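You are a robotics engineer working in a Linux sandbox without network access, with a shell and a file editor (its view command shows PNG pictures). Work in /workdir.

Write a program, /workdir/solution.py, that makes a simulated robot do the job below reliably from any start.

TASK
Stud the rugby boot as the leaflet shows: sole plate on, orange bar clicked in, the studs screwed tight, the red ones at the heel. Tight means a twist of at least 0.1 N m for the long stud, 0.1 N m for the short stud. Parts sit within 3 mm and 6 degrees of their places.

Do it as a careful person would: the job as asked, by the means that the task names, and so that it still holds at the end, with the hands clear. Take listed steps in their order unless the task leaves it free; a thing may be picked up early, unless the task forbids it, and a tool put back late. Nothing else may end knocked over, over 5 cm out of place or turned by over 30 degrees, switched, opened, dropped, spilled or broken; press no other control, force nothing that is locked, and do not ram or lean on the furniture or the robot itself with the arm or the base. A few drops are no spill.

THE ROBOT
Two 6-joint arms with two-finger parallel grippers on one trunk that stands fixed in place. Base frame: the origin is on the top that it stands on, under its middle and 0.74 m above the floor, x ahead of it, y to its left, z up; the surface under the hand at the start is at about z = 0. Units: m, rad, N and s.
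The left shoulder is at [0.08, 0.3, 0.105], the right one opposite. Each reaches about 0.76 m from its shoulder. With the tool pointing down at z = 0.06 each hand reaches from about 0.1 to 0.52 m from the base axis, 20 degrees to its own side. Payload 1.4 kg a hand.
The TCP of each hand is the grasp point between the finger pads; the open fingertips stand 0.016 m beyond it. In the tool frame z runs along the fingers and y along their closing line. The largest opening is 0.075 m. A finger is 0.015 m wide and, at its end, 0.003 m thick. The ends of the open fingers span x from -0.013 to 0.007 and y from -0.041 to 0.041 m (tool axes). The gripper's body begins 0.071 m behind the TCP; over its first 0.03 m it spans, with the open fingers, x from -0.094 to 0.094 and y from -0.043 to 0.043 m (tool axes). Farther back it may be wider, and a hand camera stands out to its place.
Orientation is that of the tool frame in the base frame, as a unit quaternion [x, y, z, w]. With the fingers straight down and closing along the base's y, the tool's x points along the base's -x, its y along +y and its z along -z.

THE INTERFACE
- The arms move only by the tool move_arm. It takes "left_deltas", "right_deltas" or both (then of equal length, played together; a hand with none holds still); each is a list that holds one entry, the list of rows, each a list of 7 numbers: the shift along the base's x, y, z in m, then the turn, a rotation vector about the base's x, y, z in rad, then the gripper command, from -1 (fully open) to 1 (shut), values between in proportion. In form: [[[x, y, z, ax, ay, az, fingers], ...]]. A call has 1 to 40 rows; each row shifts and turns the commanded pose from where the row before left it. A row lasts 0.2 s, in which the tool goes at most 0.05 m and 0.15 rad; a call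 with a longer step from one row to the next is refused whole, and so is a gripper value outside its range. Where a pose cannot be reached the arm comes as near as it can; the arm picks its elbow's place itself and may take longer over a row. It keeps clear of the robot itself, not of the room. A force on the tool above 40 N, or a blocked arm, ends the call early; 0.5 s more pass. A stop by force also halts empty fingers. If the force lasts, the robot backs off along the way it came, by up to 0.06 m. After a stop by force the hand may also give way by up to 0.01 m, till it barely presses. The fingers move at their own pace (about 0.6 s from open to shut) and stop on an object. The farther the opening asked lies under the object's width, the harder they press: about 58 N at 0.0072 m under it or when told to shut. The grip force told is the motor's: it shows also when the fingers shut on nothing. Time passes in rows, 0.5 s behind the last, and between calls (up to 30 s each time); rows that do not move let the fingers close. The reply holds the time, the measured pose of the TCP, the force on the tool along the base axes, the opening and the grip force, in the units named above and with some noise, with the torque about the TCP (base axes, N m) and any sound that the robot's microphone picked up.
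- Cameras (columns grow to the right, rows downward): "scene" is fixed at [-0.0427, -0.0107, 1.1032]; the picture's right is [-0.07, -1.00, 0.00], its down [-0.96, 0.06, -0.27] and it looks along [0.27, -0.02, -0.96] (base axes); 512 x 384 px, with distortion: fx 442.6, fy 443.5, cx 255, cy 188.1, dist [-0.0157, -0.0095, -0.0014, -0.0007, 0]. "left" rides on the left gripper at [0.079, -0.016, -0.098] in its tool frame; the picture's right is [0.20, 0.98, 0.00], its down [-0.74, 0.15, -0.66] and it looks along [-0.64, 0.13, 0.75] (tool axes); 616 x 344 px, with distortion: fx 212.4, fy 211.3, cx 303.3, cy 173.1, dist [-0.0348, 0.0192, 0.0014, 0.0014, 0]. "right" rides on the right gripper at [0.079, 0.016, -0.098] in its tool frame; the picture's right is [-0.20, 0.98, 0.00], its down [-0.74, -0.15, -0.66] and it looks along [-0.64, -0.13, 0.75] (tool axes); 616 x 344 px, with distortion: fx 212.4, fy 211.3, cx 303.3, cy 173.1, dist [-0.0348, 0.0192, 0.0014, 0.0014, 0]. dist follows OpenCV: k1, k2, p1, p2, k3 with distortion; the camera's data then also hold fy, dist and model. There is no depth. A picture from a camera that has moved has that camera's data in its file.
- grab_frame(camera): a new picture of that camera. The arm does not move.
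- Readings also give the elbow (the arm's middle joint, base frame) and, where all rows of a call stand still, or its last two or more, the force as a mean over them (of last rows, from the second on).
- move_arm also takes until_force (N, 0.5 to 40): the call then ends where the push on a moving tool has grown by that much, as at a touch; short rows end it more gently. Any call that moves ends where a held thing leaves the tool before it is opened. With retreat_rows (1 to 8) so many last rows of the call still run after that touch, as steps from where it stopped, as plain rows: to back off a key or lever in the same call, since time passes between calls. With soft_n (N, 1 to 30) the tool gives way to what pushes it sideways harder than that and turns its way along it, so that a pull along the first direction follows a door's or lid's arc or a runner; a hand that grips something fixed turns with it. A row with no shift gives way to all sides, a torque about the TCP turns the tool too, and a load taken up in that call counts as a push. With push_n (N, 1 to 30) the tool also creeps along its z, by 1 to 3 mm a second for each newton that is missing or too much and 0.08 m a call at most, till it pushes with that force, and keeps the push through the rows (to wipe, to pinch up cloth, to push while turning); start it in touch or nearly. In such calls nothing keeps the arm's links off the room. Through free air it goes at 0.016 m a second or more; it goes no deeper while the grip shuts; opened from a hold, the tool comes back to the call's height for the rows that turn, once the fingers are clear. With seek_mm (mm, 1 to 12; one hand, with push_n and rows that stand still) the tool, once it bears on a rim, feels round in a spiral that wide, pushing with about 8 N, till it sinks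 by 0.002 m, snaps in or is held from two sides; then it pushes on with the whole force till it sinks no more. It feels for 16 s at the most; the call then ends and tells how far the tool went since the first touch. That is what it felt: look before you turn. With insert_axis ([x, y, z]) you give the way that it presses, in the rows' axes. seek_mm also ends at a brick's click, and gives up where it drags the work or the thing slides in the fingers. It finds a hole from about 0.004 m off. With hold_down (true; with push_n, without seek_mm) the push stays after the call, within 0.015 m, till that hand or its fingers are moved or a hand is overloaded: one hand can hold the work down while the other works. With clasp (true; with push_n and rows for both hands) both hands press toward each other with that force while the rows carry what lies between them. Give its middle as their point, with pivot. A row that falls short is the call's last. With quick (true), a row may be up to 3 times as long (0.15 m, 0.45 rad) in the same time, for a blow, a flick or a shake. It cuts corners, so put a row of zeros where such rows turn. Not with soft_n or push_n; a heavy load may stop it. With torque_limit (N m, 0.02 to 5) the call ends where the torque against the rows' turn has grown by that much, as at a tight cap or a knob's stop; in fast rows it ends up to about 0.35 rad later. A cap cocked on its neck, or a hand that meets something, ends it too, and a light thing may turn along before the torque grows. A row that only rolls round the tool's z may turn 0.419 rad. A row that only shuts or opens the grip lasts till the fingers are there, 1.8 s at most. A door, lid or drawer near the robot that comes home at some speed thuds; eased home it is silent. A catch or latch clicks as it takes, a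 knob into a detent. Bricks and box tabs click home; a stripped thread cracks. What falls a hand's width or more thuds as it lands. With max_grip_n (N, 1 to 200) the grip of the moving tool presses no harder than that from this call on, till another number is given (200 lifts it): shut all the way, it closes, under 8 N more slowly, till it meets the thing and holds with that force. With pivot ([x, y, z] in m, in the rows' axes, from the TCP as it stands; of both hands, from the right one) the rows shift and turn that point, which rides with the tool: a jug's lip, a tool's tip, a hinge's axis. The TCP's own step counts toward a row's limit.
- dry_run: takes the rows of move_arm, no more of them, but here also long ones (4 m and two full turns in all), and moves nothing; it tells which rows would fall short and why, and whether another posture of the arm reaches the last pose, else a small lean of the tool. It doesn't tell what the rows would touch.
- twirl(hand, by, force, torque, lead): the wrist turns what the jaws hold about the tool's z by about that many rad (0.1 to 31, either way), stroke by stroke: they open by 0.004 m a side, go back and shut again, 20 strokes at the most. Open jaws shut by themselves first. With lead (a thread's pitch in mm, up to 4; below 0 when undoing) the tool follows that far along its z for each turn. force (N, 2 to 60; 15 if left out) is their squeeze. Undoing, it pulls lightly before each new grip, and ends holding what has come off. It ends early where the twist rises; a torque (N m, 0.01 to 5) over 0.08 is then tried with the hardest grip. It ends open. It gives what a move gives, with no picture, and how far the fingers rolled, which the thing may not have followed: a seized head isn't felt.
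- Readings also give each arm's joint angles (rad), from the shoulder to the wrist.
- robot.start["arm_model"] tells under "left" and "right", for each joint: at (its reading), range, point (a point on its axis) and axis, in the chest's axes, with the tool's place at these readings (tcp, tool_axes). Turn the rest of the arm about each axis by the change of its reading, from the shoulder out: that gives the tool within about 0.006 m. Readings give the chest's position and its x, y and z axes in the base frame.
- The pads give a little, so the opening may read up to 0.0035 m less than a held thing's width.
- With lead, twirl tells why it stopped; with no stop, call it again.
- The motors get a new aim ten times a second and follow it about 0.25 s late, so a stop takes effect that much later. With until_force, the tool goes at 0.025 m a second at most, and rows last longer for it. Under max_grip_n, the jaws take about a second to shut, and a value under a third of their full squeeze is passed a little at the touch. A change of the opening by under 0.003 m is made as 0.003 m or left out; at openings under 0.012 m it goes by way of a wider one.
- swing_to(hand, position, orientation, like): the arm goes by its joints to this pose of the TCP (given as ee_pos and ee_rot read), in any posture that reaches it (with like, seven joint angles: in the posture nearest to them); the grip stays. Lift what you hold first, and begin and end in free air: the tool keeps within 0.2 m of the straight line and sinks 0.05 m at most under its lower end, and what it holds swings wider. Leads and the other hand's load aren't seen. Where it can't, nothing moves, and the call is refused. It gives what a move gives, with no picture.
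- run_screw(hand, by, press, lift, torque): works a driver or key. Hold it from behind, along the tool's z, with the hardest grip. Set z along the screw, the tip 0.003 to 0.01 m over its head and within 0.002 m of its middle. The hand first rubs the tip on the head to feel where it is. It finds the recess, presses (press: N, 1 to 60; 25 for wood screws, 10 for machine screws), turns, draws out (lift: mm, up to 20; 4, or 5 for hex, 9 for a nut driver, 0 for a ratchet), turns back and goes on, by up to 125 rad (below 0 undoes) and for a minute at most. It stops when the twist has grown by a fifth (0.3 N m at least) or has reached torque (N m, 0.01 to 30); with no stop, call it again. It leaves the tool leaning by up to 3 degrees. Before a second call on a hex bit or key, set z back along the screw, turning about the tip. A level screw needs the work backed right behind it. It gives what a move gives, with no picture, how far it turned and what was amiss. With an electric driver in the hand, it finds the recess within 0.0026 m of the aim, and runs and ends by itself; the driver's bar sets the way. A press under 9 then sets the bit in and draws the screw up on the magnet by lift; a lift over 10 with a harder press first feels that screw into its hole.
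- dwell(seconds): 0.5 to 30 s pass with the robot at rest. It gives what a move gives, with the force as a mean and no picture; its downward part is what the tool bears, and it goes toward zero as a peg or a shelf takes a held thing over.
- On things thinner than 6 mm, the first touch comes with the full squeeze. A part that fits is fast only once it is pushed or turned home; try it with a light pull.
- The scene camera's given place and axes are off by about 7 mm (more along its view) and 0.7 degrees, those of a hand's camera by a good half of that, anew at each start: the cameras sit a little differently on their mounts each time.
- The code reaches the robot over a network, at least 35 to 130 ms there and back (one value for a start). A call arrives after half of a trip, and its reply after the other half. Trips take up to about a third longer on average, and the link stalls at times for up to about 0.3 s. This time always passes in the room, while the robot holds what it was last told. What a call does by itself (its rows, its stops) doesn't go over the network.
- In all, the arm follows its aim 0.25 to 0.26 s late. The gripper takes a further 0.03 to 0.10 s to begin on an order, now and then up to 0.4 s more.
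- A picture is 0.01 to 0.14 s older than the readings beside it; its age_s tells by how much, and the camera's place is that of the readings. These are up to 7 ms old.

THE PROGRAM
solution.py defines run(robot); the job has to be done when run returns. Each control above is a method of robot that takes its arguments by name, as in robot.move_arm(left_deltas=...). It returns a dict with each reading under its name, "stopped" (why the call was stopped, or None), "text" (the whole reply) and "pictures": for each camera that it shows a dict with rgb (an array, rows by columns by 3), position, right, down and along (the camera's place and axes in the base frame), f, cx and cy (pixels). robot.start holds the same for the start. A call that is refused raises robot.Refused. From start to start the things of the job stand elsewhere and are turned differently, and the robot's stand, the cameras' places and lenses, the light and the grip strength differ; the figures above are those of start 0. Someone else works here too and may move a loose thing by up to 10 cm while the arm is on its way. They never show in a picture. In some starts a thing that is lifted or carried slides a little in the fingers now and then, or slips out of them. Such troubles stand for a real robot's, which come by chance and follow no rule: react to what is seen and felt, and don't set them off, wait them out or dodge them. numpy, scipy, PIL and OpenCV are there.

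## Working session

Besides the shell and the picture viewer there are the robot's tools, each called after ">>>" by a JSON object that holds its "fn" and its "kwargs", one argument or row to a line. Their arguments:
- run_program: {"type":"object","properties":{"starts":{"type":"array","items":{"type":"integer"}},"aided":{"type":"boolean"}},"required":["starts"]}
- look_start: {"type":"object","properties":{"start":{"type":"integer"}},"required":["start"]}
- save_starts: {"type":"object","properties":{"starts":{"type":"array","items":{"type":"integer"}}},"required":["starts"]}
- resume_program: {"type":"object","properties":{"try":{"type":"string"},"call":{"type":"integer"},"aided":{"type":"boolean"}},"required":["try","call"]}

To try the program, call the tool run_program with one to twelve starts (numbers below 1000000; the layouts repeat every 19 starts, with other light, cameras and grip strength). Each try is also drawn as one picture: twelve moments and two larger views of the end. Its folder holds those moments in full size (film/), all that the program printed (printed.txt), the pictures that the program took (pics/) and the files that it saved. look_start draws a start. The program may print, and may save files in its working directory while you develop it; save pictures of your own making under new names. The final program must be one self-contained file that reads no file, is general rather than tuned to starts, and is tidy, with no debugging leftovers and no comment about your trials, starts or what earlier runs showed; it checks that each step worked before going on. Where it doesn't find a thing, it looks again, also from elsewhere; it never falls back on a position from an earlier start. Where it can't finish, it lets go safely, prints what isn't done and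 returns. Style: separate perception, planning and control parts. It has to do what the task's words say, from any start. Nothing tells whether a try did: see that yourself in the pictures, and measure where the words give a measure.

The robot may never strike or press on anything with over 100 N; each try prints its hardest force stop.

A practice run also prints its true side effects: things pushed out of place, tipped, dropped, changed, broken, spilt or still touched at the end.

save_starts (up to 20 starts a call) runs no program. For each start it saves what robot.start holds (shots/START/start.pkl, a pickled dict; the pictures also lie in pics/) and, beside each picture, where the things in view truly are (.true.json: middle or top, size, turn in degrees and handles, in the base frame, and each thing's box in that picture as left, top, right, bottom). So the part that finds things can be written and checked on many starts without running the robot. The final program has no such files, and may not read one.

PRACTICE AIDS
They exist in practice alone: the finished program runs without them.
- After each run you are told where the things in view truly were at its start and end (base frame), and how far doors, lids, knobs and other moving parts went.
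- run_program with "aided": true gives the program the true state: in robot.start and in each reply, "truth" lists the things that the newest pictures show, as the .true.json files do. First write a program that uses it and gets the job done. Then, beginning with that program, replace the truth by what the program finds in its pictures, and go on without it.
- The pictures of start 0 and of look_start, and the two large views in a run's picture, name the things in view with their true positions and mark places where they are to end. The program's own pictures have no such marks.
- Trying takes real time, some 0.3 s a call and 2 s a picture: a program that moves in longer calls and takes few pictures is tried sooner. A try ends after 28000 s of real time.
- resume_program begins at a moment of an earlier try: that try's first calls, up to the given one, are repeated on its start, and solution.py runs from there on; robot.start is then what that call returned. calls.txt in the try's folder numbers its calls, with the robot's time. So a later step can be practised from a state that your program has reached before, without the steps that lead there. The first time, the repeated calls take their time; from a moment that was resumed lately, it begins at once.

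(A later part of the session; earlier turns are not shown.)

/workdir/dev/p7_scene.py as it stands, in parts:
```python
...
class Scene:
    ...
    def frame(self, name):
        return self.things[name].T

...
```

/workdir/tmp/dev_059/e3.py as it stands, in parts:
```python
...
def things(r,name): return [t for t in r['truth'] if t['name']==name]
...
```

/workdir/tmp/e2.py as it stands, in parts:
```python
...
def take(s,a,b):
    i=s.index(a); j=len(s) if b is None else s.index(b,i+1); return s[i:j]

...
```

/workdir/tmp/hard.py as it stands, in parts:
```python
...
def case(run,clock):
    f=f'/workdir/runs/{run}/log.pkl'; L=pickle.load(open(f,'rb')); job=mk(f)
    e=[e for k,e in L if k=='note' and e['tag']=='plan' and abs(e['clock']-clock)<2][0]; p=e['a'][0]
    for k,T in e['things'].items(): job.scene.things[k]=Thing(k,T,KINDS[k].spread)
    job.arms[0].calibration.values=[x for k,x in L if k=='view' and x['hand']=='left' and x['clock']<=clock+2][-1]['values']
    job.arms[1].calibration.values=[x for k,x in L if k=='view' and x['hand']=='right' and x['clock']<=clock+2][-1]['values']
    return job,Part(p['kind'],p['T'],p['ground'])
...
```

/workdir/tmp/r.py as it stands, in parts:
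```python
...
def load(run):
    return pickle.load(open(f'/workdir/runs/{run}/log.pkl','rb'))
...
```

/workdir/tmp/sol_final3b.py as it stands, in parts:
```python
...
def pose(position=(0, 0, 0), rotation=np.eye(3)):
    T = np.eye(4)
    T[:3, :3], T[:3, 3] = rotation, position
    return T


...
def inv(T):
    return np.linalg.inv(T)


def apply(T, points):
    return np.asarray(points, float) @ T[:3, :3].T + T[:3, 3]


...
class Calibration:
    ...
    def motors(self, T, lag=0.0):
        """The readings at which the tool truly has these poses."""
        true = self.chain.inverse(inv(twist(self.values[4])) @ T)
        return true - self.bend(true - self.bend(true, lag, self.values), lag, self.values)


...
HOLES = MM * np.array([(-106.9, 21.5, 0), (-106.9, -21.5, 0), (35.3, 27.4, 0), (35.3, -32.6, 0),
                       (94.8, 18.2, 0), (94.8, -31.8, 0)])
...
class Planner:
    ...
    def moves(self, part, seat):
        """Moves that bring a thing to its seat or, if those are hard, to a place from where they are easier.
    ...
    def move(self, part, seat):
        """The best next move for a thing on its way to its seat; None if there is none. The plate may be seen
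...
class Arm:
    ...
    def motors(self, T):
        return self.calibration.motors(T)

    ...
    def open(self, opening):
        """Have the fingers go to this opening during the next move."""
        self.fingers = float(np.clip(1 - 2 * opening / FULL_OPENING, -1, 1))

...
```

```bash
cd /workdir && cat > tmp/l5.py <<'E'
import pickle,sys,numpy as np
np.set_printoptions(precision=3,suppress=True,linewidth=200)
for run in sys.argv[1:]:
    L=pickle.load(open(f'runs/{run}/log.pkl','rb')); print(run); on=False
    for k,e in L:
        if k!='note': continue
        if e['tag']=='plan':
            p,m=e['a']; on=p['kind']=='long' and p['middle'][0]<0.2 and p['middle'][1]<-0.15
            if on: print('  %4.0f plan'%e['clock'],p['middle'],'axis',p['T'][:3,2],m and (m['hand'],round(m['merit'],3),m['final'],round(m['opening'],3),'z',m['take'][:3,2],'y',m['take'][:3,1],'tcp',m['take'][:3,3]))
        elif on and e['tag'] in('gripped','trouble','at part','gone'): print('  %4.0f   '%e['clock'],e['tag'],e['a'][-1])
E
python tmp/l5.py 039_start24 043_start81 044_start100 058_start119 061_start214 062_start214 063_start214; cat dev/p7_scene.py | sed -n 1,140p
```

```text
039_start24
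   564 plan [ 0.134 -0.23   0.008] axis [ 0.333  0.926 -0.178] ('right', np.float64(0.063), False, np.float64(0.04), 'z', array([ 0.065, -0.333, -0.941]), 'y', array([ 0.324,  0.899, -0.296]), 'tcp', array([ 0.128, -0.229,  0.023]))
   570    trouble the arm does not reach there
   581 plan [ 0.134 -0.231  0.009] axis [ 0.403  0.874 -0.27 ] ('left', np.float64(0.029), False, np.float64(0.04), 'z', array([ 0.036, -0.305, -0.952]), 'y', array([ 0.162,  0.942, -0.296]), 'tcp', array([ 0.131, -0.231,  0.023]))
   602    at part [-0.001  0.001 -0.   ]
   603    gripped 0.0236
043_start81
   595 plan [ 0.132 -0.231  0.009] axis [ 0.381  0.884 -0.269] ('left', np.float64(0.053), False, np.float64(0.04), 'z', array([ 0.215, -0.32 , -0.923]), 'y', array([ 0.138,  0.945, -0.296]), 'tcp', array([ 0.128, -0.23 ,  0.023]))
   614    trouble the arm does not reach there
   630 plan [ 0.132 -0.231  0.009] axis [ 0.397  0.878 -0.268] ('left', np.float64(0.029), False, np.float64(0.04), 'z', array([ 0.038, -0.305, -0.952]), 'y', array([ 0.155,  0.943, -0.296]), 'tcp', array([ 0.129, -0.231,  0.023]))
   650    at part [ 0.    -0.001  0.   ]
   652    gripped 0.0229
044_start100
   695 plan [ 0.131 -0.229  0.008] axis [ 0.37   0.912 -0.179] ('left', np.float64(0.053), False, np.float64(0.04), 'z', array([ 0.222, -0.315, -0.923]), 'y', array([ 0.117,  0.948, -0.296]), 'tcp', array([ 0.127, -0.229,  0.023]))
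   712    trouble the arm does not reach there
   728 plan [ 0.131 -0.229  0.008] axis [ 0.363  0.915 -0.177] ('left', np.float64(0.03), False, np.float64(0.04), 'z', array([-0.526, -0.196, -0.827]), 'y', array([-0.111, -0.949,  0.296]), 'tcp', array([ 0.132, -0.23 ,  0.023]))
   746    gone {'kind': 'long', 'T': array([[-0.521, -0.773,  0.363,  0.128],
       [ 0.042,  0.402,  0.915, -0.237],
       [-0.853,  0.491, -0.177,  0.01 ],
       [ 0.   ,  0.   ,  0.   ,  1.   ]]), 'ground': 0.0, 'score': np.float64(35.86414378658233), 'middle': array([ 0.131, -0.229,  0.008])}
   760 plan [ 0.131 -0.229  0.008] axis [ 0.369  0.911 -0.182] ('left', np.float64(0.03), False, np.float64(0.04), 'z', array([ 0.05 , -0.303, -0.952]), 'y', array([ 0.117,  0.948, -0.296]), 'tcp', array([ 0.129, -0.229,  0.023]))
   782    at part [-0.    -0.001  0.001]
   783    gripped 0.0231
   790    trouble it slipped from the fingers
058_start119
061_start214
   350 plan [ 0.132 -0.231  0.008] axis [ 0.407  0.895 -0.182] ('left', np.float64(0.054), False, np.float64(0.04), 'z', array([ 0.209, -0.324, -0.923]), 'y', array([ 0.157,  0.942, -0.296]), 'tcp', array([ 0.128, -0.231,  0.023]))
   370    trouble the arm does not reach there
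   386 plan [ 0.131 -0.231  0.009] axis [ 0.386  0.882 -0.27 ] ('left', np.float64(0.028), False, np.float64(0.04), 'z', array([ 0.042, -0.304, -0.952]), 'y', array([ 0.143,  0.945, -0.296]), 'tcp', array([ 0.129, -0.231,  0.023]))
   410    at part [-0.    -0.001  0.001]
   411    gripped 0.0225
   418    trouble it slipped from the fingers
   478 plan [ 0.09  -0.171  0.012] axis [-0.603 -0.453  0.657] ('right', np.float64(0.367), False, np.float64(0.032), 'z', array([-0.16 , -0.204, -0.966]), 'y', array([-0.787,  0.617,  0.   ]), 'tcp', array([ 0.095, -0.165,  0.017]))
   492    at part [ 0.003  0.    -0.001]
   494    gripped 0.0192
062_start214
   462 plan [ 0.132 -0.231  0.008] axis [ 0.402  0.897 -0.181] ('left', np.float64(0.054), False, np.float64(0.04), 'z', array([ 0.21 , -0.323, -0.923]), 'y', array([ 0.152,  0.943, -0.296]), 'tcp', array([ 0.128, -0.231,  0.023]))
   481    trouble the arm does not reach there
   497 plan [ 0.132 -0.231  0.008] axis [ 0.4    0.898 -0.183] ('left', np.float64(0.024), False, np.float64(0.04), 'z', array([ 0.126, -0.315, -0.941]), 'y', array([ 0.15 ,  0.944, -0.296]), 'tcp', array([ 0.129, -0.231,  0.023]))
   518    trouble the arm does not reach there
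   534 plan [ 0.131 -0.231  0.009] axis [ 0.386  0.882 -0.268] ('right', np.float64(0.028), False, np.float64(0.04), 'z', array([ 0.033, -0.294, -0.955]), 'y', array([-0.106,  0.949, -0.296]), 'tcp', array([ 0.125, -0.232,  0.023]))
   546    at part [-0.001  0.     0.   ]
   549    gripped 0.0
   551    trouble the fingers missed the red stud
   556 plan [ 0.134 -0.24   0.008] axis [ 0.911  0.375 -0.172] ('left', np.float64(0.018), False, np.float64(0.032), 'z', array([ 0.219, -0.317, -0.923]), 'y', array([ 0.126,  0.947, -0.296]), 'tcp', array([ 0.128, -0.238,  0.023]))
   575    trouble the arm does not reach there
063_start214
   581 plan [ 0.133 -0.231  0.008] axis [ 0.408  0.895 -0.179] ('left', np.float64(0.038), False, np.float64(0.04), 'z', array([ 0.123, -0.316, -0.941]), 'y', array([ 0.158,  0.942, -0.296]), 'tcp', array([ 0.13 , -0.231,  0.023]))
   601    trouble the arm does not reach there
   617 plan [ 0.132 -0.23   0.008] axis [ 0.366  0.913 -0.183] ('right', np.float64(0.029), False, np.float64(0.04), 'z', array([ 0.042, -0.293, -0.955]), 'y', array([-0.136,  0.946, -0.296]), 'tcp', array([ 0.126, -0.231,  0.023]))
   629    at part [ 0.    -0.     0.001]
   631    gripped 0.0
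   634    trouble the fingers missed the red stud
   705 plan [ 0.123 -0.253  0.012] axis [0.705 0.264 0.658] None
   705    trouble there is no way to grip the red stud
   736 plan [ 0.123 -0.252  0.008] axis [ 0.925  0.338 -0.17 ] None
   736    trouble there is no way to grip the red stud
   762 plan [ 0.123 -0.252  0.012] axis [0.707 0.263 0.656] None
   762    trouble there is no way to grip the red stud
   794 plan [ 0.123 -0.252  0.012] axis [0.708 0.26  0.657] None
   794    trouble there is no way to grip the red stud
   826 plan [ 0.123 -0.253  0.012] axis [0.707 0.261 0.657] None
   826    trouble there is no way to grip the red stud
   857 plan [ 0.123 -0.252  0.008] axis [ 0.926  0.336 -0.17 ] None
   857    trouble there is no way to grip the red stud
   884 plan [ 0.123 -0.252  0.012] axis [0.714 0.241 0.657] None
   884    trouble there is no way to grip the red stud
   916 plan [ 0.122 -0.252  0.012] axis [0.707 0.263 0.657] None
   916    trouble there is no way to grip the red stud

# ======================================================================================
# Perception: the scene
# ======================================================================================

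WIDE = np.array([0.02] * 3 + [0.08] * 3)
NARROW = np.array([0.004] * 3 + [0.02] * 3)
ALOFT = 0.1          # what lies higher lies on the boot
CLEAR, FAINT = 0.15, 0.1          # how a loose part may show on the plate


def box_corners(box):
    return apply(box.T, box.half * [(x, y, z) for x in (-1, 1) for y in (-1, 1) for z in (-1, 1)])


class Scene:
    """What is known of the room, from the hands' pictures."""

    def __init__(self, robot, arms):
        self.robot, self.arms, self.overhead = robot, arms, FixedCamera(robot.start["pictures"]["scene"])
        self.map = Map([arm.calibration for arm in arms] + [self.overhead])
        self.things, self.in_sight = {}, set()
        self.spots, self.hints = ({kind: [] for kind in PIECES} for _ in range(2))
        self.fixtures = {"robot": [MAST, *FOOT, *CLAMPS], "rest": [], "board": [], "fittings": []}

    def frame(self, name):
        return self.things[name].T

    def covered(self):
        """Whether the plate lies on the boot."""
        return "plate" in self.things and self.frame("plate")[2, 3] > ALOFT

    def furniture(self):
        """Boxes round the large things, by name."""
        boxes = dict(self.fixtures)
        for name, thing in self.things.items():
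            boxes[name] = [Box(thing.T, low, high) for low, high in BULK.get(name, ())]
        return boxes

    def look(self, arm=None):
        """A picture of an arm's camera, or of the scene camera, with the robot in it marked as unseen."""
        if arm is None:
            view = View(self.robot.grab_frame(camera="scene")["pictures"]["scene"], self.overhead)
        else:
            view = arm.look()
            if view.opening > FULL_OPENING - 0.001:
                self.see_fingers(view)
            view = view.past_hand()
        for other in self.arms:
            if other is not arm:
                shape = other.shape()
                view.hide_balls(shape.balls(other.q[None])[0], shape.radii + 0.01)
        return view

    def see_fingers(self, view):
        edges, M = finger_edges(FULL_OPENING), inv(view.calibration.lens())
        known = sum(s.thing is None and s.calibration is view.calibration for s in self.map.sightings)
        shifts = [(0, 0)] if known > 1 else [(x, y) for x in (-0.004, 0, 0.004) for y in (-0.004, 0, 0.004)]
        fits = [track(view, edges, shifted(M, (x, y, 0)), [0.005] * 3 + [0.012] * 3, (7, 4, 2, 1.5)) for x, y in shifts]
        fit = max(fits, key=lambda fit: fit.matched)
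        if fit.share > 0.7 and known < 5:
            self.map.add(view, fit)
            self.map.adjust(1)

    def unobstructed(self, view, name):
        """The view without what hides a thing, or the table."""
        if name == "boot" or (name == "plate" and self.covered()):
            hiding = ("fittings",)
        elif name == "table":
            hiding = ("boot", "leaflet", "plate", *self.fixtures)
        else:
            hiding = {"boot", "leaflet"} - {name}
        boxes, to_camera = self.furniture(), inv(view.camera)
        return view.without([apply(to_camera, box_corners(box)) for key in hiding for box in boxes.get(key, ())])

    def follow(self, view, name, spread=NARROW):
        """Fit a known thing near its place; a good fit goes into the map. None if too little of it is in sight."""
        M, enough = inv(view.camera) @ self.frame(name), KINDS[name].enough
        fit = track(self.unobstructed(view, name), KINDS[name].model, M, spread)
        if fit.share < 0.6 or fit.matched < enough:
            return False if fit.share < 0.45 and fit.seen > enough else None
        self.map.add(view, fit, self.things[name])
        return True

    def refresh(self, view, empty=True):
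        """Take in a picture. It calibrates the arm, and shows where loose things are now."""
        self.in_sight = set()
        for name in ("plate", "holder") if self.covered() else ("boot", "plate", "holder"):
            seen = self.follow(view, name) if name in self.things else None
            if seen or (seen is False and empty and name != "boot" and self.discover([view], name, moved=True)):
                self.in_sight.add(name)
        self.map.adjust()

    def loosen(self, name):
        """From now on a thing that may have been touched counts as a new one."""
        if name in self.things:
            old = self.things[name]
            self.things[name] = Thing(name, old.T, KINDS[name].spread, old.rough)

    def discover(self, views, name, moved=False):
        """Search whole pictures for a thing. It counts as a new one unless it is about where it was."""
        kind, seen = KINDS[name], [self.unobstructed(view, name) for view in views]
        best, most = None, 1.3 * kind.enough
        for guess in search(seen, kind, 3):
            fits = [(view, track(view, kind.model, inv(view.camera) @ guess, WIDE, (8, 5, 3, 2, 1.5))) for view in seen]
            fits = [(view, fit) for view, fit in fits if fit.share > 0.7 and fit.matched > 0.5 * kind.enough
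                    and kind.stands(view.camera @ fit.M)]
            if sum(fit.matched for _, fit in fits) > most:
                best, most = fits, sum(fit.matched for _, fit in fits)
        if best is None:
            return False
        view, fit = max(best, key=lambda pair: pair[1].matched)
        T, known = view.camera @ fit.M, self.things.get(name)
        if known is None or norm(known.T[:3, 3] - T[:3, 3]) > (0.004 if moved else 0.08):
            place = T @ inv(kind.rest)
            rest = flat_pose(*place[:2, 3], heading(place[:, 0])) @ kind.rest
            self.things[name] = Thing(name, rest, kind.spread, kind.rough)
            if moved and name == "plate":
                self.place_plate(T)
        for view, fit in best:
            if self.frame(name)[:3, 0] @ T[:3, 0] < 0:
                fit = track(view, kind.model, fit.M @ pose(rotation=rot(np.pi * Z)), NARROW)
            self.map.add(view, fit, self.things[name])
        return True

    def take_in(self, views):
        """Find the large things in the first pictures of the room."""
        missed = []
        for view in views:
            for name in ("boot", "plate", "holder"):
                if (name in self.things and self.follow(view, name)) or self.discover([view], name):
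                    self.map.adjust()
                else:
                    missed.append((view, name))
        for name in KINDS:
            if name not in self.things and self.discover(views, name):
                self.map.adjust()
        for view, name in missed:
            if name in self.things:
                self.follow(view, name)
```

```bash
cd /workdir && cat dev/p4_parts.py && cat shots/5/pics/000_scene.true.json | python -c "
import json,sys
d=json.load(sys.stdin)
for t in (d if isinstance(d,list) else d.get('things',d)): print(t)
" ; cat > tmp/pv.py <<'E'
import pickle,sys,numpy as np,cv2
run=sys.argv[1]; ts=[float(x) for x in sys.argv[2:]]
L=pickle.load(open(f'/workdir/runs/{run}/log.pkl','rb')); V=[e for k,e in L if k=='view' and e['hand']]
ims=[]
for t in ts:
    e=min(V,key=lambda e:abs(e['clock']-t)); im=cv2.imdecode(e['pic']['rgb'],1)[...,::-1].copy(); cv2.putText(im,'%s %.0f'%(e['hand'],e['clock']),(5,20),0,0.6,(0,255,255),2); ims.append(im)
while len(ims)%2: ims.append(0*ims[0])
cv2.imwrite('/workdir/tmp/a.png',np.vstack([np.hstack(ims[i:i+2]) for i in range(0,len(ims),2)]))
E
python tmp/pv.py 063_start214 581 597 617 626 640 705
```

```text
# ======================================================================================
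# Perception: what the things look like
# ======================================================================================

WHITE, WARM = (0, 0, 1), (1, 0, -1)
# Plate and boot share a frame: x toward the toe, z = 0 at the top of the seated plate and of the inserts.
PLATE_OUTLINE = MM * np.array([
    (-143.7, 5.3), (-143.8, -5.4), (-137, -20.4), (-129.6, -26.7), (-120, -31.5), (-102.4, -34.4),
    (-86.7, -33.9), (-74.8, -31.4), (-46.1, -23), (-35, -22.8), (-21.4, -27.2), (7.6, -42.5), (26.2, -49),
    (39.8, -51.7), (65.4, -52.9), (77.1, -52.4), (92.6, -49.1), (110.6, -44), (125.1, -36.8), (134.5, -27.5),
    (140.2, -15.7), (140.2, -4.2), (133.9, 8.5), (125.4, 17.7), (116.1, 24.7), (101.5, 32.5), (79.8, 40.9),
    (66.3, 43.7), (42.2, 46.2), (29.3, 45.3), (15.6, 41.9), (6.5, 38.3), (-20.6, 23.9), (-34.2, 20.4),
    (-46.7, 21.6), (-72.6, 30.8), (-85, 33.8), (-97.8, 34.8), (-112.3, 33.2), (-121, 31.1), (-129.4, 26.9),
    (-136.8, 20.7)])
INSOLE_OUTLINE = MM * np.array([
    (-126.9, 0), (-123, -8.5), (-115.2, -13.2), (-96.1, -16.4), (-38.8, -17.8), (-9.6, -22.7), (20.6, -29.4),
    (43.2, -33.3), (72.2, -34.1), (93.4, -30), (110.8, -23.9), (119.5, -17.5), (123.6, -10.2), (120.3, -3.6),
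    (114.6, 2.8), (105.3, 9.7), (76.6, 22.4), (59.9, 25.6), (35.6, 27.9), (13.2, 24.1), (-8.2, 19), (-27.2, 16.4),
    (-45.8, 15.9), (-64, 16.6), (-92.5, 17), (-114.8, 13.6), (-123, 8.8)])
INSOLE_DEPTH = 0.0045
HOLES = MM * np.array([(-106.9, 21.5, 0), (-106.9, -21.5, 0), (35.3, 27.4, 0), (35.3, -32.6, 0),
                       (94.8, 18.2, 0), (94.8, -31.8, 0)])
SLOT, SLOT_HALF = MM * np.array([-38.7, -1.1, 0]), MM * np.array([30.4, 7.3])
PLATE_THICKNESS = 0.005
HOLDER_HALF = MM * np.array([79.7, 54.7])
HOLDER_TOP = 0.015
HOLDER_HOLES = MM * np.array([(x, y, 0) for x in (-52, 0, 52) for y in (-27, 27)])
LEAFLET_SIZE = (0.42, 0.297)
LEAFLET_LEAN = np.radians(27)


def rectangle(low, high):
    return np.array([low, (high[0], low[1]), high, (low[0], high[1])], float)


@dataclass
class Kind:
    """A kind of flat thing: its edges, its pose over its place on the table and how surely it has that pose,
    the grid on which it is searched, and how many edge points make a sighting."""
    model: Slab
    rest: np.ndarray
    spread: tuple
    cell: float
    enough: int
    rough: float = 1

    def stands(self, T):
        place = T @ inv(self.rest)
        return abs(place[2, 3]) < 0.04 and place[2, 2] > 0.98


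KINDS = {
    "boot": Kind(Slab(line_edges(INSOLE_OUTLINE, 0.006, WARM, True).moved(pose(-INSOLE_DEPTH * Z)), 0,
                      hole_edges(HOLES, 0.0026, WARM, 8)),
                 pose((0, 0, 0.143)), (1, 1, 0.002, 0.002, 0.002, 3), 0.006, 45),
    "leaflet": Kind(Slab(line_edges(rectangle((-LEAFLET_SIZE[0] / 2, 0), (LEAFLET_SIZE[0] / 2, LEAFLET_SIZE[1])),
                                    0.015, WHITE, True), 0, None),
                    pose((0, 0, 0), rot((np.pi / 2 - LEAFLET_LEAN) * X)), (1, 1, 1, 0.03, 3, 3), 0.015, 35, 20),
    "plate": Kind(Slab(line_edges(PLATE_OUTLINE, 0.007, WHITE, True), PLATE_THICKNESS,
                       hole_edges(HOLES, 0.0059, WHITE)
                       + line_edges(rectangle(SLOT[:2] - SLOT_HALF, SLOT[:2] + SLOT_HALF)[::-1], 0.006, WHITE, True)),
                  pose((0, 0, 0.017)), (1, 1, 0.0005, 0.004, 0.003, 3), 0.006, 55),
    "holder": Kind(Slab(line_edges(rectangle(-HOLDER_HALF, HOLDER_HALF), 0.008, WARM, True), 0,
                        hole_edges(HOLDER_HOLES, 0.003, WARM, 6)),
                   pose((0, 0, HOLDER_TOP)), (1, 1, 0.0005, 0.002, 0.002, 3), 0.007, 40, 2),
}
# Boxes round the things, in their own frames.
BULK = {
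    "boot": [((-0.146, -0.046, -0.143), (-0.02, 0.04, -0.007)), ((-0.02, -0.055, -0.143), (0.11, 0.048, -0.007)),
             ((0.11, -0.046, -0.05), (0.142, 0.03, -0.007)), ((-0.139, -0.048, -0.143), (0.139, 0.048, -0.128))],
    "leaflet": [((-0.212, 0, -0.004), (0.212, 0.3, 0.002)), ((-0.212, 0, -0.1), (0.212, 0.25, 0))],
    "plate": [((-0.144, -0.035, -0.005), (-0.01, 0.035, 0)), ((-0.01, -0.053, -0.005), (0.14, 0.047, 0))],
    "holder": [((*-HOLDER_HALF, -HOLDER_TOP), (*HOLDER_HALF, 0))],
}
PLATE_REST = [((-0.093, -0.046, -0.017), (-0.072, 0.046, -0.005)), ((0.07, -0.046, -0.017), (0.091, 0.046, -0.005)),
              ((-0.08, -0.012, -0.017), (0.08, 0.012, -0.012))]
# The bench round the boot's stand, and the board at its back.
BENCH_HALF = np.array([0.62, 0.41])
BACKBOARD = ((-0.66, 0.43, -0.143), (0.66, 0.5, -0.02))
FINGER_LINES = MM * np.array([[(2.6, 0, 15.8), (-7.3, 0, 11.8), (-40.2, 0, -31.4)],
                              [(9.2, 16.7, -41.5), (8.1, 6.6, -14.3), (7.05, 2.4, 14.0)]])


def finger_edges(opening):
    lines = FINGER_LINES + (0, opening / 2, 0)
    edges = [line_edges(line, 0.003, (1, 0, -0.7)) for line in (*lines[:, ::-1], *(lines * (1, -1, 1)))]
    return sum(edges[1:], edges[0])
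{'name': 'sole plate', 'centre': [0.411, 0.406, 0.015], 'size': [0.284, 0.099, 0.005], 'yaw': -26.0, 'tilt': 0, 'foot_top_z': [0.012, 0.017], 'box': [83, 103, 157, 171]}
{'name': 'torsion bar', 'centre': [0.279, 0.244, 0.007], 'size': [0.06, 0.014, 0.014], 'yaw': -178.0, 'tilt': 0, 'foot_top_z': [0.0, 0.014], 'box': [181, 169, 187, 193]}
{'name': 'long stud', 'centre': [0.343, -0.141, 0.009], 'size': [0.017, 0.02, 0.028], 'yaw': 94.0, 'tilt': 100, 'foot_top_z': [-0.002, 0.019], 'box': [337, 156, 349, 163]}
{'name': 'long stud', 'centre': [0.13, -0.232, 0.009], 'size': [0.017, 0.02, 0.028], 'yaw': 115.0, 'tilt': 104, 'foot_top_z': [-0.004, 0.023], 'box': [378, 243, 391, 252]}
{'name': 'short stud', 'centre': [0.206, -0.162, 0.02], 'size': [0.017, 0.02, 0.024], 'yaw': -116.0, 'tilt': 0, 'foot_top_z': [0.008, 0.032], 'box': [350, 210, 358, 218]}
{'name': 'short stud', 'centre': [0.183, -0.208, 0.02], 'size': [0.017, 0.02, 0.024], 'yaw': -116.0, 'tilt': 0, 'foot_top_z': [0.008, 0.032], 'box': [370, 220, 379, 228]}
{'name': 'short stud', 'centre': [0.394, -0.296, 0.009], 'size': [0.017, 0.02, 0.024], 'yaw': 180.0, 'tilt': 90, 'foot_top_z': [0.0, 0.017], 'box': [401, 137, 410, 147]}
{'name': 'short stud', 'centre': [0.439, -0.31, 0.009], 'size': [0.017, 0.02, 0.024], 'yaw': 39.0, 'tilt': 90, 'foot_top_z': [0.0, 0.017], 'box': [405, 120, 414, 129]}
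{'name': 'sole plate rest', 'centre': [0.413, 0.41, 0.006], 'size': [0.182, 0.09, 0.012], 'yaw': -26.0, 'tilt': 0, 'foot_top_z': [0.0, 0.012]}
{'name': 'stud holder', 'centre': [0.207, -0.22, 0.008], 'size': [0.159, 0.109, 0.015], 'yaw': -116.0, 'tilt': 0, 'foot_top_z': [0.0, 0.015], 'box': [337, 180, 418, 251]}
{'name': 'leaflet', 'centre': [0.555, -0.02, 0.133], 'size': [0.42, 0.193, 0.265], 'yaw': -101.0, 'tilt': 0, 'foot_top_z': [0.0, 0.265], 'box': [205, -12, 410, 131]}
```

View /workdir/tmp/a.png

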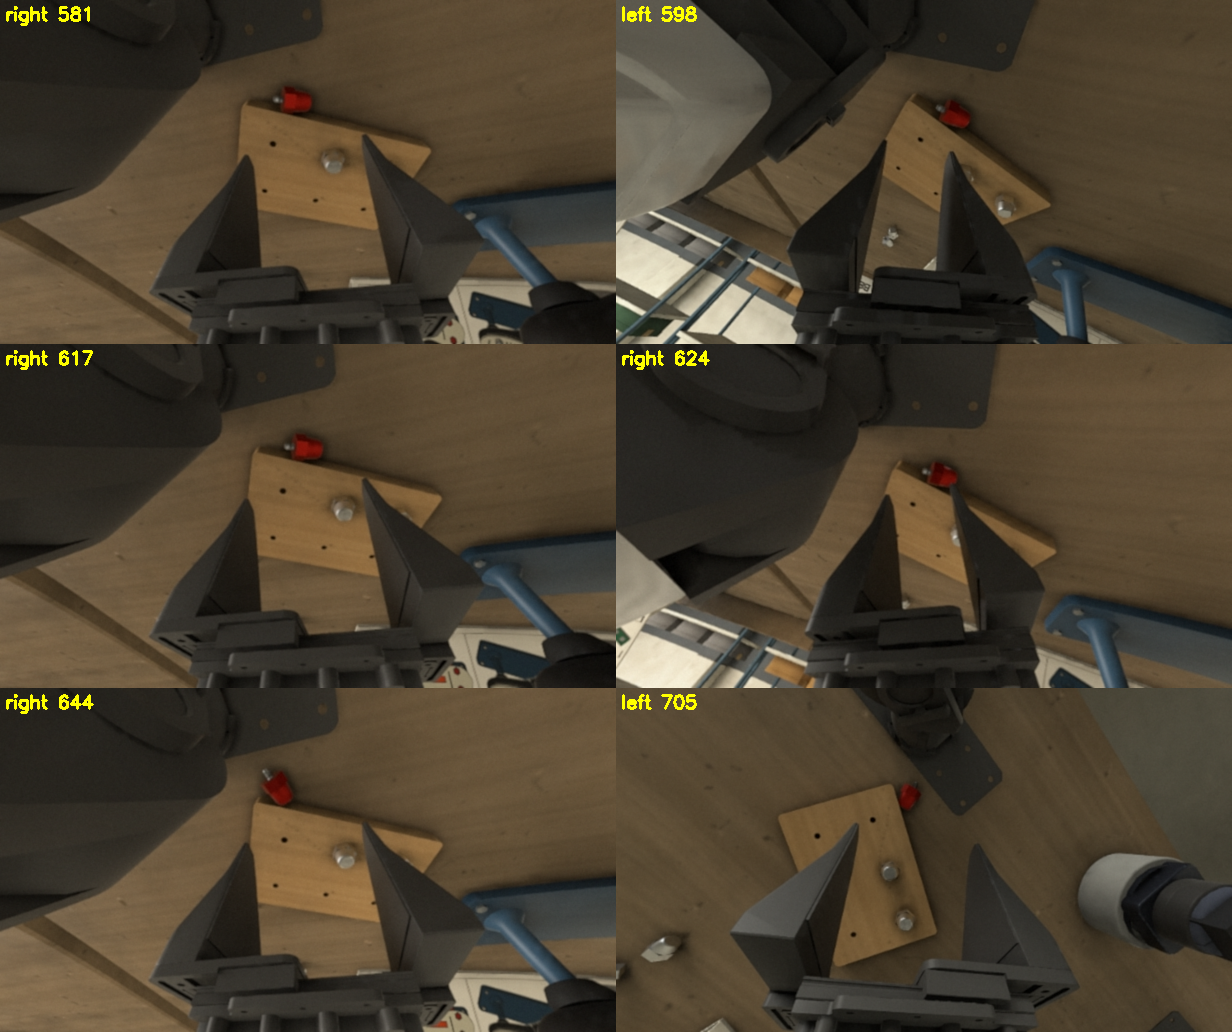

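```bash
cd /workdir && cat > tmp/h2.py <<'E'
import sys; sys.path.insert(0,'/workdir/tmp')
from hard import *
np.set_printoptions(precision=3,suppress=True,linewidth=200)
def show(tag,m,part):
    if m is None: print('   ',tag,None); return
    print('   ',tag,m.arm.hand,'merit %.3f'%m.merit,m.final,'open %.3f'%m.opening,'z',m.take[:3,2],'y.axis %.2f'%abs(m.take[:3,1]@part.T[:3,2]),'q',m.arm.motors(m.take),flush=True)
for run,clock in (('063_start214',581),('063_start214',736),('062_start214',556)):
    job,part=case(run,clock); P=job.planner; H=job.scene.frame('holder').copy(); seat=job.scene.frame('plate')@pose(HOLES[1])
    print(run,clock,part.middle,'in holder',apply(inv(H),part.middle))
    for P.leeway in (0,0.004,0.008):
        t=time.time(); ms=[m for m in P.moves(part,seat) if m and m.merit>0]; show('leeway %.3f %.1fs'%(P.leeway,time.time()-t),max(ms,key=lambda m:m.merit,default=None),part)
    P.leeway=0
    side=np.sign(apply(inv(H),part.middle)[1])
    for d in (0.015,0.025,0.035):
        job.scene.things['holder'].T=H@pose(-side*d*Y)
        show('pushed %.3f'%d,P.move(part,seat),part)
E
python tmp/h2.py; sed -n 140,300p dev/p7_scene.py
```

```text
063_start214 581 [ 0.133 -0.231  0.008] in holder [ 0.042 -0.063 -0.007]
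    leeway 0.000 2.4s left merit 0.038 False open 0.040 z [ 0.123 -0.316 -0.941] y.axis 0.96 q [-1.393  0.827  1.067  0.885  0.065  1.244]
    leeway 0.004 2.4s right merit 0.039 False open 0.040 z [ 0.028 -0.294 -0.955] y.axis 0.87 q [ 0.835 -0.26   2.495  1.131 -0.212 -0.75 ]
    leeway 0.008 2.6s left merit 0.074 False open 0.040 z [ 0.037 -0.337 -0.941] y.axis 0.99 q [-1.371  0.874  0.984  0.917 -0.031  0.977]
    pushed 0.015 right merit 0.139 False open 0.040 z [-0.196 -0.116 -0.974] y.axis 0.97 q [ 0.489 -0.22   2.502  1.11  -0.004 -0.657]
    pushed 0.025 left merit 0.293 False open 0.032 z [-0.45  -0.546 -0.707] y.axis 0.25 q [-1.298  0.729  1.348  0.519 -0.624 -0.787]
    pushed 0.035 left merit 0.293 False open 0.032 z [-0.45  -0.546 -0.707] y.axis 0.25 q [-1.298  0.729  1.348  0.519 -0.624 -0.787]
063_start214 736 [ 0.123 -0.252  0.008] in holder [ 0.065 -0.067 -0.008]
    leeway 0.000 2.3s None
    leeway 0.004 2.3s None
    leeway 0.008 2.3s None
    pushed 0.015 None
    pushed 0.025 None
    pushed 0.035 None
062_start214 556 [ 0.134 -0.24   0.008] in holder [ 0.047 -0.059 -0.006]
    leeway 0.000 2.5s right merit 0.025 False open 0.032 z [-0.049 -0.303 -0.952] y.axis 0.29 q [ 0.776 -0.224  2.494  1.143 -0.178 -0.671]
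    leeway 0.004 2.5s right merit 0.097 False open 0.032 z [ 0.038 -0.293 -0.955] y.axis 0.29 q [ 0.825 -0.29   2.515  1.13  -0.223 -0.706]
    leeway 0.008 2.5s right merit 0.134 False open 0.032 z [-0.049 -0.303 -0.952] y.axis 0.29 q [ 0.776 -0.224  2.494  1.143 -0.178 -0.671]
    pushed 0.015 right merit 0.203 False open 0.032 z [-0.05  -0.335 -0.941] y.axis 0.05 q [ 0.833 -0.144  2.462  1.131 -0.184 -0.484]
    pushed 0.025 right merit 0.296 False open 0.032 z [-0.153 -0.168 -0.974] y.axis 0.28 q [ 0.587 -0.217  2.499  1.102 -0.05  -0.465]
    pushed 0.035 right merit 0.296 False open 0.032 z [-0.153 -0.168 -0.974] y.axis 0.28 q [ 0.587 -0.217  2.499  1.102 -0.05  -0.465]
                self.follow(view, name)
        self.map.adjust()
        if "plate" in self.things:
            self.fixtures["rest"] = [Box(self.frame("plate"), *ends) for ends in PLATE_REST]
        if "boot" in self.things:
            self.fixtures["board"] = [Box(self.frame("boot"), *BACKBOARD)]
            self.chart(views)

    def take_in_again(self, views):
        """Find the loose things afresh."""
        for name in ("plate", "holder"):
            if not (name in self.things and any([self.follow(view, name) for view in views])):
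                self.discover(views, name, moved=True)
        self.map.adjust()
        self.chart(views)

    def in_holder(self, points):
        if "holder" not in self.things:
            return np.zeros(points.shape[:-1], bool)
        return (abs(apply(inv(self.frame("holder")), points)[..., :2]) < HOLDER_HALF).all(-1)

    def ground(self, points):
        """The height of the table or the holder under points."""
        return HOLDER_TOP * self.in_holder(points)

    def on_bench(self, points, margin=0.0):
        return (abs(apply(inv(self.frame("boot")), points)[..., :2]) < BENCH_HALF - margin).all(-1)

    def over_boot(self, point):
        return (abs(apply(inv(self.frame("boot")), point)[:2]) < (0.22, 0.14)).all()

    def spots_in(self, views, area=WORK_AREA):
        points = plan_grid(area)
        points[..., 2] = self.ground(points) + 0.012
        return find_spots([self.unobstructed(view, "table") for view in views], points)

    def chart(self, views):
        """Note from an overview where small parts clearly are, and where they might be."""
        sighted = {sighting.calibration for sighting in self.map.sightings}
        for kind, spots in self.spots_in([view for view in views if view.calibration in sighted]).items():
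            spots = [(point, clear) for point, clear in spots if self.on_bench(point) and point[0] > 0]
            self.spots[kind] = [point for point, clear in spots if clear > 0.2]
            self.hints[kind] = [point for point, clear in spots if clear <= 0.2][:4]

    def plate_on_boot(self, view):
        """Look for the plate on the boot, where it may lie askew, and take it in. Returns whether it is there."""
        kind, M = KINDS["plate"], inv(view.camera) @ self.frame("boot")
        steps = (0, -1, 1, -2, 2)
        guesses = [flat_pose(0.015 * i, 0.015 * j, 0.1 * k) for i in steps for j in steps for k in steps]
        fits = [track(view, kind.model, M @ guess, WIDE, (8, 5, 3, 2, 1.5)) for guess in guesses]
        fit = max(fits, key=lambda fit: fit.matched)
        there = fit.share > 0.7 and fit.matched > kind.enough
        if there:
            self.place_plate(view.camera @ fit.M)
        self.refresh(view)
        return there

    def plate_seated(self):
        """Whether the last picture showed the plate down over all the inserts."""
        if "plate" not in self.in_sight:
            return False
        off = apply(inv(self.frame("boot")) @ self.frame("plate"), HOLES) - HOLES
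        note("plate off", off.mean(0), off[:, 2], True)
        return off[:, 2].max() < 0.0018 and norm(off).max() < 0.004

    def strays(self, view, kind, clearness):
        """The point, if any, where a small part shows this clearly on the fitted plate."""
        T = self.frame("plate")
        taken = [apply(inv(T), box.T[:3, 3]) * (1, 1, 0) for box in self.fixtures["fittings"]]
        point, clear = blemish(self.unobstructed(view, "plate"), T, kind, taken)
        note("stray", point, clear)
        return [point] if clear > clearness else []

    def spots_near(self, view, kind, point):
        """The points on the table round this one where a small part shows, the clearest first."""
        return [spot for spot, _ in self.spots_in([view], point[:2, None] + (-0.12, 0.12))[kind]]

    def places(self, kind):
        """Points where things of a kind are thought to be, the first to be taken first."""
        if kind == "plate":
            return [self.frame(kind)[:3, 3]] if kind in self.things else []
        return list(self.spots[kind])

    def forget(self, kind, point):
        """A thing is not in this place, or no longer."""
        if kind == "plate":
            self.things.pop(kind, None)
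        else:
            apart = PIECES[kind].radius + 0.004
            self.spots[kind] = [spot for spot in self.spots[kind] if norm((spot - point)[:2]) > apart]
            self.loosen("holder")

    def remember(self, kind, point, first=True):
        """A small part is in this place on the table; it is to be taken first, or last."""
        if kind in PIECES and point[2] < ALOFT:
            self.forget(kind, point)
            self.spots[kind].insert(0 if first else len(self.spots[kind]), point)

    def inspect(self, view, kind, point, earlier=None):
        """The thing of this kind near a point, or None. An earlier sight of it helps to tell how it lies,
        and how far off it is when the camera is low."""
        if kind == "plate":
            T = self.frame(kind)
            ground = apply(T, GRIP_POINTS[kind] * (1, 1, 0))[2] - PLATE_THICKNESS
            return Part(kind, T, ground) if kind in self.in_sight else None
        piece = PIECES[kind]
        if point[2] > ALOFT:          # edges tell little on the plate; a grip for a lying part also takes a standing one
            return earlier or next((locate(view, kind, spot, self.frame("plate")[2, 3], piece.rests()[:2], 0.004)
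                                    for spot in self.strays(view, kind, FAINT)), None)
        if earlier is None:
            point = next((spot for spot in self.spots_near(view, kind, point) if norm((spot - point)[:2]) < 0.02), point)
        rests = piece.rests() + ([] if kind == "bar" else [(pose(), 0 if self.in_holder(point) else 99)])
        evidence = earlier.evidence if earlier else 0
        part = locate(view, kind, point, float(self.ground(point)), rests, piece.reach, evidence)
        if earlier is None:
            return part if part.score > piece.enough else None
        sight = part.middle - view.camera[:3, 3]
        ahead, trust = direction(heading(sight)), 1 / (1 + (0.5 * norm(sight[:2]) / sight[2]) ** 2)
        part.T = shifted(part.T, (1 - trust) * ((earlier.middle - part.middle) @ ahead) * ahead)
        return part if part.score > 0.65 * piece.enough else None

    def plate_in_hand(self, view, held):
        """The plate's pose in the tool frame, from the one it had when gripped; None if it isn't seen."""
        to_lens, pivot = inv(view.calibration.lens()), apply(held, GRIP_POINTS["plate"])
        guesses = [turned(held @ pose(x * X), pitch * Y, pivot)
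                   for x in (0, -0.008, 0.008) for pitch in np.arange(-5, 6) * 0.06]
        spread = (0.004, 0.002, 0.003, 0.03, 0.06, 0.05)
        fits = [track(view, KINDS["plate"].model, to_lens @ guess, spread, (8, 5, 3, 2, 1.5)) for guess in guesses]
        fit = max(fits, key=lambda fit: fit.matched)
        return inv(to_lens) @ fit.M if fit.share > 0.55 else None

    def part_in_hand(self, views, kind, held):
        """A small part's pose in the tool frame, or None. Unlike what lies behind, it stays put in the pictures."""
        piece, views, to_lens = PIECES[kind], [view.bare() for view in views], inv(views[0].calibration.lens())
        view, middle = views[-1], apply(held, piece.middle)
        model = Placed(piece.model, flat_pose(0, 0, np.pi / 6 * (kind != "bar" and view.opening > ON_CORNERS)))
        pitches = np.arange(-12, 13) * (0.04 if kind in STUD_LENGTH else 0.004)
        slides = np.repeat(np.arange(-20, 21) * 0.7, 3)
        poses = [to_lens @ turned(held, pitch * Y, middle) for pitch in pitches]
        shifts = np.c_[0.2 * np.sign(to_lens[0, 0]) * slides + np.resize([-1, 0, 1], len(slides)), -slides]
        scores = scan(views, model, poses, shifts) - piece.enough * (0.6 * abs(pitches)[:, None] + 0.015 * abs(slides))
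        k, j = np.unravel_index(scores.argmax(), scores.shape)
        centre = apply(to_lens, middle)
        ray = view.rays(view.project(centre) + shifts[j])[0]
        guess = shifted(poses[k], ray * norm(centre) / norm(ray) - centre)
        fit = track(view, model, guess, (0.0005, 0.0005, 0.0005, 0.01, 0.03, 0.02), (1.5, 1.5))
        return inv(to_lens) @ fit.M if scores[k, j] > 0.35 * piece.enough else None

    def place_plate(self, T):
        self.things["plate"] = Thing("plate", T, (0.01, 0.01, 0.005, 0.05, 0.05, 0.1))

    def fitted(self, kind, T):
        corners = PIECES[kind].model.corners
        self.fixtures["fittings"].append(Box(T, corners.min(0).clip((-1, -1, 0)), corners.max(0)))
```

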